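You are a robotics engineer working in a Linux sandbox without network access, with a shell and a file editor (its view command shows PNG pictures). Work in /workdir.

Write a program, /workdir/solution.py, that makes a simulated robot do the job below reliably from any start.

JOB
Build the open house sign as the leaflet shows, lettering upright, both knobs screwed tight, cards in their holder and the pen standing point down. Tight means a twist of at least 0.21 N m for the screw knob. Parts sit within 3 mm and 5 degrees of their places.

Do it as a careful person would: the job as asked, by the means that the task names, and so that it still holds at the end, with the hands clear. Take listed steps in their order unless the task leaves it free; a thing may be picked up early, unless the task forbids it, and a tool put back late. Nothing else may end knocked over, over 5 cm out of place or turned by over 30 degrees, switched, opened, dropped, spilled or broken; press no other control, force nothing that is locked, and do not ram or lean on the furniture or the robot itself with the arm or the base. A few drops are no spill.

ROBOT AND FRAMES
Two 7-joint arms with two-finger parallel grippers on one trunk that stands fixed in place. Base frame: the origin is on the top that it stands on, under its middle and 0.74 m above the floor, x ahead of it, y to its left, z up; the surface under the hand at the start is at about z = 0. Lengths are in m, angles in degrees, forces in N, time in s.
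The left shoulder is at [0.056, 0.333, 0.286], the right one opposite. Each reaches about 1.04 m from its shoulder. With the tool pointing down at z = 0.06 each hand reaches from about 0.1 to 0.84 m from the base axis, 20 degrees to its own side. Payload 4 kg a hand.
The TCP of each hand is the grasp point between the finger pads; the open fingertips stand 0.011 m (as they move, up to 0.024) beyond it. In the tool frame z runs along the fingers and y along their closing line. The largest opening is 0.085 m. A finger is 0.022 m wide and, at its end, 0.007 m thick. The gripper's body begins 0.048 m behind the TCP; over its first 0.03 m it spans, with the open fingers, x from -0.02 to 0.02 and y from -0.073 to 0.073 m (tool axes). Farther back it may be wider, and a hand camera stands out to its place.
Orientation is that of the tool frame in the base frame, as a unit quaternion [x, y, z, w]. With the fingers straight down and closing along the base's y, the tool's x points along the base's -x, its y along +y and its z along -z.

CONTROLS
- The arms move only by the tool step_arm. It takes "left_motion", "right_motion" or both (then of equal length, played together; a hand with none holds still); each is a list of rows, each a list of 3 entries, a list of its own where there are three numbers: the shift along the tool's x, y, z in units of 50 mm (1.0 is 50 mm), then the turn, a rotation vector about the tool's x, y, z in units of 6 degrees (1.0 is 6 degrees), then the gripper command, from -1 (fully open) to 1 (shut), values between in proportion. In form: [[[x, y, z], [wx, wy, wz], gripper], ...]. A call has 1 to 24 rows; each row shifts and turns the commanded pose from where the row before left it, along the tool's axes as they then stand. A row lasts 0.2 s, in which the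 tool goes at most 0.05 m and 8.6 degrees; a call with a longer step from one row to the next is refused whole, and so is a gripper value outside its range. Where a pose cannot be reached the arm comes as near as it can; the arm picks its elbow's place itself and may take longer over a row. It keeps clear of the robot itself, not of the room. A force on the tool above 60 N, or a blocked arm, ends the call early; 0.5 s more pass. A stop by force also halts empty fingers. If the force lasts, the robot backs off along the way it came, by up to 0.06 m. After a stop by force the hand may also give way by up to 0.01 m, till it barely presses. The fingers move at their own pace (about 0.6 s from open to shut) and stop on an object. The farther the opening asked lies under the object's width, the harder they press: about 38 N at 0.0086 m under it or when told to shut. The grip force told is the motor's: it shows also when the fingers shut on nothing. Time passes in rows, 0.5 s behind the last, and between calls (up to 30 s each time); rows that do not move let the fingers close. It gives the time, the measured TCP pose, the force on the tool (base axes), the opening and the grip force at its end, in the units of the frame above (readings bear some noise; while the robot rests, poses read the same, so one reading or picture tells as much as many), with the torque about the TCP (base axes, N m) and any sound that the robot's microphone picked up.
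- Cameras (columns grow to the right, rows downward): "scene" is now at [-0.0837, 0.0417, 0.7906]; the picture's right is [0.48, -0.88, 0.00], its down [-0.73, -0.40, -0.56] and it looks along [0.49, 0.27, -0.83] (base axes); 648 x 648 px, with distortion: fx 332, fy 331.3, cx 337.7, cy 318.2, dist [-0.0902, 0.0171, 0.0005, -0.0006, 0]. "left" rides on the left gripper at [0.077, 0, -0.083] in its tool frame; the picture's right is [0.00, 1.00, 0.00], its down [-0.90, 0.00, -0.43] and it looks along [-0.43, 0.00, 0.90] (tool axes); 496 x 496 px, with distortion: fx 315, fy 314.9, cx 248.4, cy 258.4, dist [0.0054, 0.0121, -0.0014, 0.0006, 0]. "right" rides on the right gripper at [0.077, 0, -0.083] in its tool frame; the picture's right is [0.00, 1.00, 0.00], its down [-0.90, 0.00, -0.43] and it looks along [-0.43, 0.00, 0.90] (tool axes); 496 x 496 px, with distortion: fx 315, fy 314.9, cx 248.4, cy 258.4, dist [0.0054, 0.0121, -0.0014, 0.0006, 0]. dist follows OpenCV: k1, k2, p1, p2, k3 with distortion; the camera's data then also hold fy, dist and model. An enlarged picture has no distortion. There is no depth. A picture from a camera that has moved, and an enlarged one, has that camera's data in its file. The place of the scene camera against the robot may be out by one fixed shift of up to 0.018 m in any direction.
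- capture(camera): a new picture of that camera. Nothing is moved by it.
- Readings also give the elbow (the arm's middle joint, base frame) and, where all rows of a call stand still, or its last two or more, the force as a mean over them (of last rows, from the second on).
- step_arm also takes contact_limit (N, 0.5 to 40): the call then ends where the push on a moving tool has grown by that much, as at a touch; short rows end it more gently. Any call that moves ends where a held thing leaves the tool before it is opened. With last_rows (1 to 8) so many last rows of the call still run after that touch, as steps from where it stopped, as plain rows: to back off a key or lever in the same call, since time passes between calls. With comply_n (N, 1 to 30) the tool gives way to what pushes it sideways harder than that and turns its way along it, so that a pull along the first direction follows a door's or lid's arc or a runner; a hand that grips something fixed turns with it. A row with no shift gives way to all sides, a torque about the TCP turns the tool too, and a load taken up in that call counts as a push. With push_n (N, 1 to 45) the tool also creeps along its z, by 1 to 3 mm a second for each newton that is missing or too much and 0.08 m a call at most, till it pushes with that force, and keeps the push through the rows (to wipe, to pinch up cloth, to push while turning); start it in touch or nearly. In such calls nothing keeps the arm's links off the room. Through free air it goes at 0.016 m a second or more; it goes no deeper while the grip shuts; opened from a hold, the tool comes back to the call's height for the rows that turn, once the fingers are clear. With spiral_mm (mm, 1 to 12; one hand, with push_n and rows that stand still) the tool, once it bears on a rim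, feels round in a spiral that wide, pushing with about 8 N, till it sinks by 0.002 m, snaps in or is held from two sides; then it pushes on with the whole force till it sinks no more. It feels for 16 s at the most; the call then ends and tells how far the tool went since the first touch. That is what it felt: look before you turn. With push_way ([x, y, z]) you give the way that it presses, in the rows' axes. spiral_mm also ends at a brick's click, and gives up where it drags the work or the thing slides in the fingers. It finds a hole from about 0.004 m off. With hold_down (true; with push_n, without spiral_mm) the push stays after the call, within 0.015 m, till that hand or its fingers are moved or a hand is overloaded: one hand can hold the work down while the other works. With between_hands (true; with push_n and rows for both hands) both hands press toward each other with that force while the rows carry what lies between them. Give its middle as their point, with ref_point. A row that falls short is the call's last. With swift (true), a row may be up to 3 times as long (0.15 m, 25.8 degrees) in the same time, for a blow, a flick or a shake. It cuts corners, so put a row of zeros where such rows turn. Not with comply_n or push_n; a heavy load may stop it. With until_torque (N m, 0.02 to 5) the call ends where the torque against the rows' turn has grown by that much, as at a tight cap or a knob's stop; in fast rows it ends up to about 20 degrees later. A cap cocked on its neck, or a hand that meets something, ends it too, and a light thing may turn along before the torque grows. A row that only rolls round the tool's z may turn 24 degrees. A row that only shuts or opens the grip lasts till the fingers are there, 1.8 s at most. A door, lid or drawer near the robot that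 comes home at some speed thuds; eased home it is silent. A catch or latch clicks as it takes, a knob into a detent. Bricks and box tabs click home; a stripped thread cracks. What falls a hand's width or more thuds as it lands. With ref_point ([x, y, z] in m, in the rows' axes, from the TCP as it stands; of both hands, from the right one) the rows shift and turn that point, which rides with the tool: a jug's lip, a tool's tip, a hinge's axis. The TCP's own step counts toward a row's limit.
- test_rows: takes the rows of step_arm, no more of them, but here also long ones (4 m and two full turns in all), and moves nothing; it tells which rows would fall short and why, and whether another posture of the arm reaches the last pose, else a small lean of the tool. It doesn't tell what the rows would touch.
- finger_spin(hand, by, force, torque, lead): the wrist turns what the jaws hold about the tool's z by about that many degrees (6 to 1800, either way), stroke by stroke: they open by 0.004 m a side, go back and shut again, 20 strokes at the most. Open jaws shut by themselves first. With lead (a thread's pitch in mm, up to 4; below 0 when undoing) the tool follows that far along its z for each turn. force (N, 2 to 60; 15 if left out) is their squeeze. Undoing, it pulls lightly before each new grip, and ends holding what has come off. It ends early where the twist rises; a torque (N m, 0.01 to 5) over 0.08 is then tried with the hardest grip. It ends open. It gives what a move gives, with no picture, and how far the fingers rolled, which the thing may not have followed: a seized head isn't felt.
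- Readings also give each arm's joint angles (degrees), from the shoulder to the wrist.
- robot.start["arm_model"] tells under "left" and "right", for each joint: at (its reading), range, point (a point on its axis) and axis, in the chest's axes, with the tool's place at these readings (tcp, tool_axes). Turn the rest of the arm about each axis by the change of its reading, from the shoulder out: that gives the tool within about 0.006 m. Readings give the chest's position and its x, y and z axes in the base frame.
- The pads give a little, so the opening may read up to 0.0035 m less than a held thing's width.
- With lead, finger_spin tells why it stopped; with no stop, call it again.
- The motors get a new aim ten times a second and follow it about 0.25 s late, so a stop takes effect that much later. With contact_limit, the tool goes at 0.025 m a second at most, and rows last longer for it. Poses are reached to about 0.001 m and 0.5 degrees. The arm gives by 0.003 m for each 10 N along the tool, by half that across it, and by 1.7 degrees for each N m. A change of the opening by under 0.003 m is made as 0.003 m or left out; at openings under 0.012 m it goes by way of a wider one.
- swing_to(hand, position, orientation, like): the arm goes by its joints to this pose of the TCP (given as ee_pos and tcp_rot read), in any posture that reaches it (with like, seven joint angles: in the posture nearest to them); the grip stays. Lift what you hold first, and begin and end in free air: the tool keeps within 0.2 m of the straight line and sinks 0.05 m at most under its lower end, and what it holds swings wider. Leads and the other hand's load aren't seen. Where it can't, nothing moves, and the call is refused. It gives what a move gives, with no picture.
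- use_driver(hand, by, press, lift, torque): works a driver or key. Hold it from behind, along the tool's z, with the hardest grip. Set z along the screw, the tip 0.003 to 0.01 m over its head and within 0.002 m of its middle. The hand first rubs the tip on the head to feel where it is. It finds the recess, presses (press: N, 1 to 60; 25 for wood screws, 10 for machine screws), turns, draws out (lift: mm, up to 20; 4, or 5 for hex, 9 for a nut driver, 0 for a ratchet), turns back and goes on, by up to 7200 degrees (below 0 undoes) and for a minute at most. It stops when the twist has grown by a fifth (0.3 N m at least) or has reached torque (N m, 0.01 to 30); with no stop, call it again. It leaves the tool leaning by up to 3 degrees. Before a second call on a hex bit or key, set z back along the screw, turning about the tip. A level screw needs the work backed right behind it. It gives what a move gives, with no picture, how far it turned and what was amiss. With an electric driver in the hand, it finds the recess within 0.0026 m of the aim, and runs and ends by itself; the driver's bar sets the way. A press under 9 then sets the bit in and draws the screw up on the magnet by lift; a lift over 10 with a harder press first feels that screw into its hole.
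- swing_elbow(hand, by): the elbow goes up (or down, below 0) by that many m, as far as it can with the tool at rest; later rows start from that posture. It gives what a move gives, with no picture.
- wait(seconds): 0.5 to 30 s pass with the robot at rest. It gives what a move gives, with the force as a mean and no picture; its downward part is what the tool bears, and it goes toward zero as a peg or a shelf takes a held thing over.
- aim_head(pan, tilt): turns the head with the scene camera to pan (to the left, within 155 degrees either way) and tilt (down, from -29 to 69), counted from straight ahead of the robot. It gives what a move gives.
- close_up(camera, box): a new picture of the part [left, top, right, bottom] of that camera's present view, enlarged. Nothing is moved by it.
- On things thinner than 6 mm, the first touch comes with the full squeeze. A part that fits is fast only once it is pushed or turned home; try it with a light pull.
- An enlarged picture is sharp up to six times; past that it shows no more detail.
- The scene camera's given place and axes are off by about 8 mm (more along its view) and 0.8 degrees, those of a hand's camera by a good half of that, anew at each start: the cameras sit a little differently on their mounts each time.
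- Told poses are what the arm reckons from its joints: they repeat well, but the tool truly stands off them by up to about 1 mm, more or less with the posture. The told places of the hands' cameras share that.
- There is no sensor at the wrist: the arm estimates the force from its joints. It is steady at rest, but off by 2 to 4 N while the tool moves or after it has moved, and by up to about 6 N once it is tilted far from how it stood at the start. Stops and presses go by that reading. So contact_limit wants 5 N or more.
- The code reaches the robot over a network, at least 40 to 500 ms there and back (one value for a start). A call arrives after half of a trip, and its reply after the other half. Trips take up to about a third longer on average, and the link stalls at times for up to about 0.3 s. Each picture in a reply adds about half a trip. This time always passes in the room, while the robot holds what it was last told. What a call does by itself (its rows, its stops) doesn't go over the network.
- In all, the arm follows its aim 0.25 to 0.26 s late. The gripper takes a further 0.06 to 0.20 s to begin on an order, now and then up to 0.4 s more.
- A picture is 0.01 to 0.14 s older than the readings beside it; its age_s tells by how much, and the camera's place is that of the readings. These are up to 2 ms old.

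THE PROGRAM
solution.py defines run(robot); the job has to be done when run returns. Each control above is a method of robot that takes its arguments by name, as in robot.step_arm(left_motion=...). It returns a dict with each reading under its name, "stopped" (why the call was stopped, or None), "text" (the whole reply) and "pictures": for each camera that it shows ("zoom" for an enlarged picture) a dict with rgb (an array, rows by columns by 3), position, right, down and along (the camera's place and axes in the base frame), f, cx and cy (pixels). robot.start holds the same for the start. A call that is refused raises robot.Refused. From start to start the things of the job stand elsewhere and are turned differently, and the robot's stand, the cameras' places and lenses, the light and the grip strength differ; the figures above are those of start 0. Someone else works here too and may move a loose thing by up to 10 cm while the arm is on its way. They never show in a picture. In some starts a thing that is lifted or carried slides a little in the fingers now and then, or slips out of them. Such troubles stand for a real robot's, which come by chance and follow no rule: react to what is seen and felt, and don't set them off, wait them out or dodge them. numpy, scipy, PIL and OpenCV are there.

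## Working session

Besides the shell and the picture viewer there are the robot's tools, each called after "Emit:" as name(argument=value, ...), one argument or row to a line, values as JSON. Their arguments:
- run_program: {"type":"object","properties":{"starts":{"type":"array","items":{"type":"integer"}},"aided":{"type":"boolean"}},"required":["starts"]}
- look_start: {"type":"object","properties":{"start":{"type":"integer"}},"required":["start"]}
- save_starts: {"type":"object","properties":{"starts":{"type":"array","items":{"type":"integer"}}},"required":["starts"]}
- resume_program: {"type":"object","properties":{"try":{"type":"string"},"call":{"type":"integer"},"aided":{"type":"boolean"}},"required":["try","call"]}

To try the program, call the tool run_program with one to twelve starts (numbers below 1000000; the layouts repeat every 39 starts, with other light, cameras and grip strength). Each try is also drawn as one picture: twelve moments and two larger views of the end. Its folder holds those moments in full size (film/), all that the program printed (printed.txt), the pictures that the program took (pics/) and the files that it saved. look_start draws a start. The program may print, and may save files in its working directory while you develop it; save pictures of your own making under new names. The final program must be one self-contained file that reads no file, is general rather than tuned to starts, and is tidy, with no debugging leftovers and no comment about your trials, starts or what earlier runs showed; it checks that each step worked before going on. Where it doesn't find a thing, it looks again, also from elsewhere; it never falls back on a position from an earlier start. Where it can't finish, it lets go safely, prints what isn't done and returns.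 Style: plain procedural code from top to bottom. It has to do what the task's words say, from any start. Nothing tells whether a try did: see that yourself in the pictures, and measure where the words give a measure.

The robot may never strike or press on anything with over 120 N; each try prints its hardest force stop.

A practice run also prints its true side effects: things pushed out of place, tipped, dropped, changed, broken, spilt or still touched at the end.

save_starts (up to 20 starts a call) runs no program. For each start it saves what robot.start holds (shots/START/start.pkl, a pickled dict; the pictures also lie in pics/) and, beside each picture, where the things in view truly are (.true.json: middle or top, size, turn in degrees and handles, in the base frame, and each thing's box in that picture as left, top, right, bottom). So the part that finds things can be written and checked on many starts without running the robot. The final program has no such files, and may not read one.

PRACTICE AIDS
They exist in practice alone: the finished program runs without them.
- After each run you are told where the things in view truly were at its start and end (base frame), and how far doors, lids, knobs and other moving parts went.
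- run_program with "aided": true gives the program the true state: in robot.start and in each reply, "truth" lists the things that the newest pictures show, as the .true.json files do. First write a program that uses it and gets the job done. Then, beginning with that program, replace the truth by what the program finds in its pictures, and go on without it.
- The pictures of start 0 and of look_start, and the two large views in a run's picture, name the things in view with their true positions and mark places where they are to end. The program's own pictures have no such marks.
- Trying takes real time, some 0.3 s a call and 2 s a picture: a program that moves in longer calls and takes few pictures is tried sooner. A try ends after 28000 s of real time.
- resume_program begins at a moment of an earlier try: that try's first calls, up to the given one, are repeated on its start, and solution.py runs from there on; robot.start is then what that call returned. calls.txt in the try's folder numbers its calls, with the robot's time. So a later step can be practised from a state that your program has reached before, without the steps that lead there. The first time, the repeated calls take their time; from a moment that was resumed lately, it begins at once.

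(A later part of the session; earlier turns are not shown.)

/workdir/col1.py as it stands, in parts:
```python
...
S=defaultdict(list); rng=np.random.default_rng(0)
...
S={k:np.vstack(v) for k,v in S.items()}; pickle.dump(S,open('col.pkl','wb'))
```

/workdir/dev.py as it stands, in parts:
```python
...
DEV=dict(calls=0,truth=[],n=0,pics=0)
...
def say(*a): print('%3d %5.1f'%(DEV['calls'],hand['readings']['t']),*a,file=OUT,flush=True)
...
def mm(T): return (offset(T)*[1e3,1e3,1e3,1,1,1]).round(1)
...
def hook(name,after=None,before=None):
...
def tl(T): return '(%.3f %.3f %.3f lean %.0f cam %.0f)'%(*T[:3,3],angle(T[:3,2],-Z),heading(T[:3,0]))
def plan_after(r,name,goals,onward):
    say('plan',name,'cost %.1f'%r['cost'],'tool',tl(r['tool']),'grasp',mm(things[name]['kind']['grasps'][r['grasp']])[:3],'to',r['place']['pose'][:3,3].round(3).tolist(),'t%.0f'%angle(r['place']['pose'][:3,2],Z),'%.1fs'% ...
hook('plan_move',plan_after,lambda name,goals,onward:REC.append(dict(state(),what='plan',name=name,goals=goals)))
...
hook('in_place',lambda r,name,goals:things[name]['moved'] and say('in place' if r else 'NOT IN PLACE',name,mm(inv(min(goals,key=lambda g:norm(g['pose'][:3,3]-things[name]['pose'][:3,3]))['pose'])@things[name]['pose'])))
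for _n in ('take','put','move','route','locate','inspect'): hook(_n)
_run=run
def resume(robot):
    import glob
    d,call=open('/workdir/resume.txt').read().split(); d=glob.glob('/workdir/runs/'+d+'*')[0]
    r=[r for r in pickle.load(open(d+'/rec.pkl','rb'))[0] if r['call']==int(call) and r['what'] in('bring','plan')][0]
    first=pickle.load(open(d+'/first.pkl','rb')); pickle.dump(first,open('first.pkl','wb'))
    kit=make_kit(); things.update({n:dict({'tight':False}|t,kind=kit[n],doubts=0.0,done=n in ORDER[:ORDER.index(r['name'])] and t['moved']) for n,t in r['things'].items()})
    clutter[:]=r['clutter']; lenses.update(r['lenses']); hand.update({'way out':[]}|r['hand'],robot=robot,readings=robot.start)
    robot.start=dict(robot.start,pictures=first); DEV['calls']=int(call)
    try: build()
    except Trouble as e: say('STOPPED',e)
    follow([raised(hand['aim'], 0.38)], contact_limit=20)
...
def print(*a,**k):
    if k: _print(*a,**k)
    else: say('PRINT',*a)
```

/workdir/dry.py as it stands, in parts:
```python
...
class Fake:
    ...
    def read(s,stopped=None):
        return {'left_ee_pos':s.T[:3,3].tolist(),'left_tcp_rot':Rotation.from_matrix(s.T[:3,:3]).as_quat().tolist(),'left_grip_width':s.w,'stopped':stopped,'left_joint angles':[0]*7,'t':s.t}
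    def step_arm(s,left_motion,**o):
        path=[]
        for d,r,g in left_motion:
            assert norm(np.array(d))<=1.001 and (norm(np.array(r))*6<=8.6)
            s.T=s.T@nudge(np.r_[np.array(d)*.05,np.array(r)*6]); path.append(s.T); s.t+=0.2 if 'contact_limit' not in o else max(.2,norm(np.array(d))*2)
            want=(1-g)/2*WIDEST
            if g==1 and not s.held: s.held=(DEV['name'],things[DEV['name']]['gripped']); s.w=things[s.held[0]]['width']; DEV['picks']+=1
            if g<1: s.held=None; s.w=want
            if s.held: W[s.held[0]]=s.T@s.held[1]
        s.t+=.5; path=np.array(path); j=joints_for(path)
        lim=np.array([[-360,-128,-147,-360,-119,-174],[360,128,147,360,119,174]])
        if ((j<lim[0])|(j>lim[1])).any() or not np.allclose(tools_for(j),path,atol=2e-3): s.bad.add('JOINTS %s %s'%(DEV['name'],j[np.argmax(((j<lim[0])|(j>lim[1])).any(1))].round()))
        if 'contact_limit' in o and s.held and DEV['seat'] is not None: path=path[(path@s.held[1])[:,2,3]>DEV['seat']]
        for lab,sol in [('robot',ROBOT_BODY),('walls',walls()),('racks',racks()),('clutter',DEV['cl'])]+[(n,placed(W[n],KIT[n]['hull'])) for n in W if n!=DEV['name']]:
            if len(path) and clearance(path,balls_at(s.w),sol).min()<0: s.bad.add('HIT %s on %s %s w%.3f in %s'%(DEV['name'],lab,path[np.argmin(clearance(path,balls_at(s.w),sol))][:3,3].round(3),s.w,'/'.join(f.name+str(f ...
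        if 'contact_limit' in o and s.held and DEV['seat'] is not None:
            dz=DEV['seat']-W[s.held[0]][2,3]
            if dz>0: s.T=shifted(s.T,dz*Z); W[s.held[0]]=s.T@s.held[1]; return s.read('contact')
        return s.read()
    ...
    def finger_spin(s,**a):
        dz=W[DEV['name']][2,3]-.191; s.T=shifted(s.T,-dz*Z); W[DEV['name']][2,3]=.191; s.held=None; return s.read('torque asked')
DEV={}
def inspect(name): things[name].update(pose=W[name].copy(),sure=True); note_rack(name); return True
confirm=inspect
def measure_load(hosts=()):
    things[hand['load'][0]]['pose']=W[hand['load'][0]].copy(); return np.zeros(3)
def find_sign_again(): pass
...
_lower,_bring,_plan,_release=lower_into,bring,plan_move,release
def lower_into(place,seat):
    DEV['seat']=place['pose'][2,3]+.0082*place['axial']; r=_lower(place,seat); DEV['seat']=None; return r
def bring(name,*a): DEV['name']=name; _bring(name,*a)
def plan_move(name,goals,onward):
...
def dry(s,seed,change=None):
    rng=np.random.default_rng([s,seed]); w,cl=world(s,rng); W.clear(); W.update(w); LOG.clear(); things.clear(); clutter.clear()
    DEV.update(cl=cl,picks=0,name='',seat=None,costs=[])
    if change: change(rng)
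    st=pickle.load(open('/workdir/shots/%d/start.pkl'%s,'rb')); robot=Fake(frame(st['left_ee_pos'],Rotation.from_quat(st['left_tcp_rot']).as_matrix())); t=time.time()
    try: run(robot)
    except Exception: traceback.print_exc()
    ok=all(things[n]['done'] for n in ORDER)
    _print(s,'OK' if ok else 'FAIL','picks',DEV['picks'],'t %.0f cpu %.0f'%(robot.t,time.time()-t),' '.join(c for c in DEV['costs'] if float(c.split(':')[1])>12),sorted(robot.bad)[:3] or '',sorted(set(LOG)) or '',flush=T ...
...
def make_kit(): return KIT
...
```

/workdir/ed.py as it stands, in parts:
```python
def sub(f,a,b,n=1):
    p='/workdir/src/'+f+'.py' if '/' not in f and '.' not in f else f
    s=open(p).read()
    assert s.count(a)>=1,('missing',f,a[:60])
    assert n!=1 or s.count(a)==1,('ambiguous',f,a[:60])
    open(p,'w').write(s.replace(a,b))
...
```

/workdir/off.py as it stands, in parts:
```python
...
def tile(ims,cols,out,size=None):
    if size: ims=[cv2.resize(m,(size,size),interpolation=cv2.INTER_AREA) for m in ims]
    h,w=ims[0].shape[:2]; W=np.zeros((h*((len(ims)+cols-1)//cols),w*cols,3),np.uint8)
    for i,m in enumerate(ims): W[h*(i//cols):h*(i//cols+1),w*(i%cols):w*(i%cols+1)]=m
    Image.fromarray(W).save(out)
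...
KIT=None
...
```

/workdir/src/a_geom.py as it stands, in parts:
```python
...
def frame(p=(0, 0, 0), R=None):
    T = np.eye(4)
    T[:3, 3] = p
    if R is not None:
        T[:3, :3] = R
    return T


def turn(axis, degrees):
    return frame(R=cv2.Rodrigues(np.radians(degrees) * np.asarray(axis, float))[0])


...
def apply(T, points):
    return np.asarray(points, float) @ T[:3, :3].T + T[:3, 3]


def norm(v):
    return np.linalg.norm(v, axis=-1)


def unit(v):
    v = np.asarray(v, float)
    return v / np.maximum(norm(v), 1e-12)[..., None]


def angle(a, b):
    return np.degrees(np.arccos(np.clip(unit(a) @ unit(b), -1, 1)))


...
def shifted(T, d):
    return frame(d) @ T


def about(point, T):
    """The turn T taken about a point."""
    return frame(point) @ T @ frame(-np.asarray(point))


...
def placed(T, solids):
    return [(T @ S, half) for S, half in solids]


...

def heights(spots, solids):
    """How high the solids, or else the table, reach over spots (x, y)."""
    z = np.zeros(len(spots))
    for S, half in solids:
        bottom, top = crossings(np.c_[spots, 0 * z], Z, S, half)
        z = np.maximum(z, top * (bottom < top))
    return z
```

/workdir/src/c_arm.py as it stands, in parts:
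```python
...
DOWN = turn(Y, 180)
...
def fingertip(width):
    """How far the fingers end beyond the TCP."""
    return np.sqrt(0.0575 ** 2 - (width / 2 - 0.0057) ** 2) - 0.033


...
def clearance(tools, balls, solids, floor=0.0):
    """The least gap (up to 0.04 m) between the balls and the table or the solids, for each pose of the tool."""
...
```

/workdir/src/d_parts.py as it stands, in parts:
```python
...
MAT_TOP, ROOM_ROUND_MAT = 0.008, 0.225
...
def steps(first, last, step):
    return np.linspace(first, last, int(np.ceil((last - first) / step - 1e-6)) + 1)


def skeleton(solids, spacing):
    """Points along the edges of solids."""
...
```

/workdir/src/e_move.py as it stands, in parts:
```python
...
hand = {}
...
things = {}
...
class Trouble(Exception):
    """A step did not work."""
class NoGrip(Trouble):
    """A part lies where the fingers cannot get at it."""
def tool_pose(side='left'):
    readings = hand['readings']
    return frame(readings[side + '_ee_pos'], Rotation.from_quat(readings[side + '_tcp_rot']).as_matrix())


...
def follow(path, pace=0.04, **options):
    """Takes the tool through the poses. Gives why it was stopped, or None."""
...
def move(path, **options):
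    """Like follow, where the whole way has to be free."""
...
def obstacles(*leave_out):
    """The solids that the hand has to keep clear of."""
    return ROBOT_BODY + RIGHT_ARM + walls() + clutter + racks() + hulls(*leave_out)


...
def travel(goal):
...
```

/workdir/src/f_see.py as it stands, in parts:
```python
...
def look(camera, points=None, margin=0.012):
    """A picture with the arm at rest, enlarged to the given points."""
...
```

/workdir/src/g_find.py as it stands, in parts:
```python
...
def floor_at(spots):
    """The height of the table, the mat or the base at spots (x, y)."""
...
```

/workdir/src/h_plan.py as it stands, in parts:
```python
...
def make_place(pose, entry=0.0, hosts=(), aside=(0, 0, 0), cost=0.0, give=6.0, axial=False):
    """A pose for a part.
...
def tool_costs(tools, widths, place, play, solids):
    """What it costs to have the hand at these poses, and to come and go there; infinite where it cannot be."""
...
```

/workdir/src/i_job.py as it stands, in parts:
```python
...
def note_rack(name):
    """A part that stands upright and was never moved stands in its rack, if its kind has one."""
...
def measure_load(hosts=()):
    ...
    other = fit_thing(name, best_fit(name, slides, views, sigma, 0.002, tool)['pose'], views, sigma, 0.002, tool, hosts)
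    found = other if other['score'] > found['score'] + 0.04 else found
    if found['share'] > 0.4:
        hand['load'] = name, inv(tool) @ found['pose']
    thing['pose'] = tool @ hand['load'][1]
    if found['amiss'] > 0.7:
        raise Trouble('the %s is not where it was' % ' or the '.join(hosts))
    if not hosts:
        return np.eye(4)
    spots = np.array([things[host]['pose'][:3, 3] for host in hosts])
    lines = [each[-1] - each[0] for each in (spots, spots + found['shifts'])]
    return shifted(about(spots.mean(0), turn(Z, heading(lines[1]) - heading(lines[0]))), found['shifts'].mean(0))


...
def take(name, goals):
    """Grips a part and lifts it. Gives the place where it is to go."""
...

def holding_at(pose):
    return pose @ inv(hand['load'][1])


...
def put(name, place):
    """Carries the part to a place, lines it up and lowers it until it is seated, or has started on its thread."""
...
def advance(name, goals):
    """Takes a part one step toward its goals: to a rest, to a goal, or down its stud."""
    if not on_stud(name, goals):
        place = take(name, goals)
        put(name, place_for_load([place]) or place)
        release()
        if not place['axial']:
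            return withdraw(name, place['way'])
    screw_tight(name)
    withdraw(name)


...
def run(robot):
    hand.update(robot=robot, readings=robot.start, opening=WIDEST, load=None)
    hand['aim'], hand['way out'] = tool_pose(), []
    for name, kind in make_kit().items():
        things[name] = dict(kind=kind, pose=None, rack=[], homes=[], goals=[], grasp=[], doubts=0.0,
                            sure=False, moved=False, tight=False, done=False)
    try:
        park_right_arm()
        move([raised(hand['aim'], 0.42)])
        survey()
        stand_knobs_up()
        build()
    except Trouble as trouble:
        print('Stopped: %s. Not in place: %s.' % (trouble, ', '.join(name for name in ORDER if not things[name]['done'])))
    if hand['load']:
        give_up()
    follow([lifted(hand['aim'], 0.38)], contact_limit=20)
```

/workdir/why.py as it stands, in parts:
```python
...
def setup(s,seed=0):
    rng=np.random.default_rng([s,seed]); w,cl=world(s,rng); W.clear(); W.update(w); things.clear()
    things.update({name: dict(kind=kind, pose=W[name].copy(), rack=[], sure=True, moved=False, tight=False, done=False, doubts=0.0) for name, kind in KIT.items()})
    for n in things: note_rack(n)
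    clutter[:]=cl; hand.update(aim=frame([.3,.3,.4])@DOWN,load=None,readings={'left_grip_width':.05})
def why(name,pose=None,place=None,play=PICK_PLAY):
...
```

```bash
cd /workdir && cat > /tmp/e2.py <<'E'
exec(open('/workdir/ed.py').read())
H,I='h_plan','i_job'
sub('a_geom','def heights(','''def buried(points, solids):
    """Which points lie within one of the solids."""
    return np.any([(np.abs((points - S[:3, 3]) @ S[:3, :3]) < half).all(-1) for S, half in solids], 0)


def heights(''')
s=open('/workdir/src/h_plan.py').read()
open('/workdir/src/h_plan.py','w').write(s+'''

def plan_drag(name):
    """Chooses a pose in which the shut fingers press on a lying part, and a shift that gives the part more room."""
    pose, outline = things[name]['pose'], things[name]['kind']['outline']
    skin, solids = apply(pose, skeleton([outline], 0.006)) + 0.002 * Z, obstacles(name)
    middle = (pose @ outline[0])[:3, 3]
    shifts = np.array([apply(turn(Z, a), far * X) for a in range(0, 360, 15) for far in (0.03, 0.05, 0.07, 0.1)])
    caught = buried(skin + np.multiply.outer(steps(0, 1, 0.05), shifts)[:, :, None], solids).mean(2)
    footprint = np.c_[skin[:, :2], np.tile([MAT_TOP + 0.003, 0], (len(skin), 1))]
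    balls = np.vstack([footprint, [*middle[:2], 0.12, 0.05]])
    room = clearance(np.array([frame(shift) for shift in shifts]), balls, obstacles(name, 'mat'), -1)
    uneven = np.array([np.ptp(floor_at(skin[:, :2] + shift[:2])) for shift in shifts])
    merits = np.minimum(room, 0.03) - 0.15 * norm(shifts) - uneven - (caught.max(0) > caught[0] + 0.01)
    top = [*middle[:2], heights(middle[None, :2], placed(pose, [outline]))[0]]
    tools = np.array([frame(top) @ yaw @ turn(Y, lean) @ DOWN @ frame([np.sign(lean) * 0.011, 0, -fingertip(0)])
                      for yaw in ALL_ROUND for lean in (0, -20, 20, -40, 40)])
    if np.ptp(skin[:, 2]) < 0.06 and caught[0, 0] < 0.15:
        for shift in shifts[np.argsort(-merits)[:np.sum(merits > -0.5)]]:
            costs = sum(tool_costs(shifted(tools, share * shift), np.zeros(len(tools)), make_place(pose), 0, solids)
                        for share in (0, 0.5, 1))
            if costs.min() < np.inf:
                return tools[np.argmin(costs)], shift
    raise NoGrip('there is no way to grip the ' + name)
''')
sub(I,'def holding_at(','''def drag_clear(name):
    """Presses the shut fingers on a part that they cannot get round, and draws it to where it has more room."""
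    thing, (tool, shift) = things[name], plan_drag(name)
    planned, hand['opening'] = thing['pose'], 0
    travel(shifted(tool, 0.05 * Z))
    if not (confirm(name) or inspect(name)) or norm(apply(thing['pose'] - planned, thing['kind']['middle'])) > 0.006:
        raise Trouble('the %s is not where it was' % name)
    hand['way out'] = [hand['aim']]
    lower_by_touch()
    follow([shifted(hand['aim'], shift)], pace=0.006, push_n=6, push_way=(-hand['aim'][2, :3]).tolist())
    thing.update(pose=shifted(thing['pose'], shift), moved=True, sure=False, drags=thing['drags'] + 1)
    hand['aim'], hand['way out'] = tool_pose(), []
    move([shifted(hand['aim'], 0.06 * Z)], pace=0.02)


def holding_at(''')
sub(I,"""        place = take(name, goals)
        put(""","""        try:
            place = take(name, goals)
        except NoGrip:
            if things[name]['drags'] == 3:
                raise
            return drag_clear(name)
        put(""")
sub(I,'"""Takes a part one step toward its goals: to a rest,','"""Takes a part one step toward its goals: out of a corner, to a rest,')
sub(I,"grasp=[], doubts=0.0,","grasp=[], doubts=0.0, drags=0,")
sub('dev.py',"'grasp',mm(things[name]['kind']['grasps'][r['grasp']])[:3]","'grasp',mm(things[name]['kind']['grasps'][things[name]['grasp'][0]])[:3],'w%.0f'%(r['width']*1e3),'askew'*int(r['askew'])")
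sub('dev.py',"for _n in ('take',","hook('plan_drag',lambda r,name:say('drag',name,tl(r[0]),r[1]*1e3))\nfor _n in ('take',")
sub('dev.py',"dict({'tight':False}|t,kind=kit[n],doubts=0.0,","dict({'tight':False,'homes':[],'drags':0}|t,kind=kit[n],doubts=0.0,grasp=[],")
sub('dev.py',"    robot.start=dict(robot.start,pictures=first)","    for n in things: note_rack(n)\n    robot.start=dict(robot.start,pictures=first)")
# dry run
sub('dry.py',"def inspect(name): things","def inspect(name,earlier=()): things")
sub('dry.py',"return np.zeros(3)","return np.eye(4)\ndef look(*a): return None")
sub('dry.py',"return s.read('torque asked')","return dict(s.read('torque asked'),**{'fingers rolled':100})")
sub('dry.py',"""def lower_into(place,seat):
    DEV['seat']=place['pose'][2,3]+.0082*place['axial']; r=_lower(place,seat);""","""def lower_into(place,seat,feel):
    DEV['seat']=place['pose'][2,3]+(.0082+.0018*(norm(feel)>.003))*place['axial']; r=_lower(place,seat,feel);""")
sub('dry.py',"if g==1 and not s.held:","if g==1 and DEV.get('drag'):\n                s.w=0\n                if 'push_n' in o: W[DEV['name']]=shifted(W[DEV['name']],s.T[:3,:3]@np.array(d)*.05)\n            elif g==1 and not s.held:")
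sub('dry.py',"def bring(name,*a):","""_drag,_touch=drag_clear,lower_by_touch
def drag_clear(name):
    DEV['drag']=True
    try: _drag(name); LOG.append('drag '+name); W[name]=rest_flat(name,W[name])
    finally: DEV['drag']=False
def rest_flat(name,pose):
    p=max((about(apply(pose,KIT[name]['middle']),turn(unit(np.cross(u,Z)),angle(u,Z)))@pose for u in [pose[:3,k]*sg for k in range(3) for sg in(1,-1)] if angle(u,Z)<46),key=lambda p:0,default=pose) if 'knob' not in name else pose
    pts=apply(p,KIT[name]['edges'][:,:3]); return shifted(p,Z*(floor_at(pts[:,:2]).max()-pts[:,2].min()))
def lower_by_touch():
    if DEV.get('drag'): follow([shifted(hand['aim'],-0.05*Z)])
    else: _touch()
def bring(name,*a):""")
sub('dry.py',"DEV.update(cl=cl,","DEV.update(drag=False,cl=cl,")
E
python /tmp/e2.py && ./build.sh dev.py && python -c "
exec(open('off.py').read())
t=time.time(); K=make_kit(); print(time.time()-t,{n:len(k.get('grasps',[])) for n,k in K.items()})" && python dry.py 0 -v 0 2>&1 | tail -30
```

```text
0.389479398727417 {'mat': 0, 'base': 0, 'leaflet': 0, 'red panel': 2570, 'green strip': 3146, 'blue strip': 3146, 'pen': 100, 'rail': 540, 'first post': 184, 'second post': 184, 'first knob': 616, 'second knob': 616, 'holder': 2906, 'cards': 2980}
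first knob cost 23.3 [0.291 0.24  0.038] lean 15 cam -97 [0.485 0.139 0.015] t90
first knob cost 6.1 [0.485 0.106 0.029] lean 52 cam 90 [0.485 0.12  0.   ] t0
second knob cost 22.1 [0.388 0.208 0.04 ] lean 8 cam 7 [ 0.371 -0.001  0.015] t90
second knob cost 6.3 [ 0.343 -0.017  0.029] lean 52 cam 30 [ 0.355 -0.01   0.   ] t0
first post cost 0.2 [0.405 0.6   0.156] lean 0 cam 90 [0.28  0.292 0.034] t0
second post cost 0.1 [0.405 0.69  0.156] lean 0 cam -0 [0.28  0.488 0.034] t0
green strip cost 7.9 [0.275 0.651 0.05 ] lean 9 cam -90 [0.28  0.39  0.034] t0
red panel cost 0.0 [0.34  0.645 0.091] lean 3 cam 90 [0.28  0.39  0.064] t0
blue strip cost 4.0 [0.21  0.645 0.049] lean 0 cam 90 [0.28 0.39 0.15] t0
rail cost 1.1 [0.38  0.372 0.041] lean 6 cam -90 [0.28  0.39  0.182] t0
first knob cost 0.1 [0.485 0.12  0.035] lean 0 cam -90 [0.28  0.292 0.192] t0
second knob cost 0.1 [ 0.355 -0.01   0.035] lean 0 cam -105 [0.28  0.488 0.192] t0
holder cost 7.0 [0.136 0.123 0.043] lean 45 cam -19 [0.215 0.43  0.029] t8
holder cost 8.0 [0.21  0.406 0.065] lean 53 cam 80 [0.215 0.43  0.029] t8
holder cost 7.9 [0.21  0.406 0.065] lean 53 cam 80 [0.215 0.43  0.029] t8
holder cost 7.9 [0.21  0.406 0.065] lean 53 cam 80 [0.215 0.43  0.029] t8
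holder cost 7.9 [0.21  0.406 0.065] lean 53 cam 80 [0.215 0.43  0.029] t8
holder cost 7.9 [0.21  0.406 0.065] lean 53 cam 80 [0.215 0.43  0.029] t8
holder cost 7.9 [0.21  0.406 0.065] lean 53 cam 80 [0.215 0.43  0.029] t8
holder cost 7.9 [0.21  0.406 0.065] lean 53 cam 80 [0.215 0.43  0.029] t8
holder cost 7.9 [0.21  0.406 0.065] lean 53 cam 80 [0.215 0.43  0.029] t8
holder cost 7.9 [0.21  0.406 0.065] lean 53 cam 80 [0.215 0.43  0.029] t8
holder cost 7.9 [0.21  0.406 0.065] lean 53 cam 80 [0.215 0.43  0.029] t8
holder cost 7.9 [0.21  0.406 0.065] lean 53 cam 80 [0.215 0.43  0.029] t8
0 FAIL picks 24 t 557 cpu 17 fk:23 sk:22  ['Stopped: the holder is not in its place. Not in place: holder, cards, pen.']
```

```bash
cd /workdir && wc -l src/*.py dev.py dry.py
```

```text
   161 src/a_geom.py
   118 src/b_fit.py
   105 src/c_arm.py
   221 src/d_parts.py
   169 src/e_move.py
   134 src/f_see.py
   365 src/g_find.py
   182 src/h_plan.py
   567 src/i_job.py
    99 dev.py
   106 dry.py
  2227 total
```

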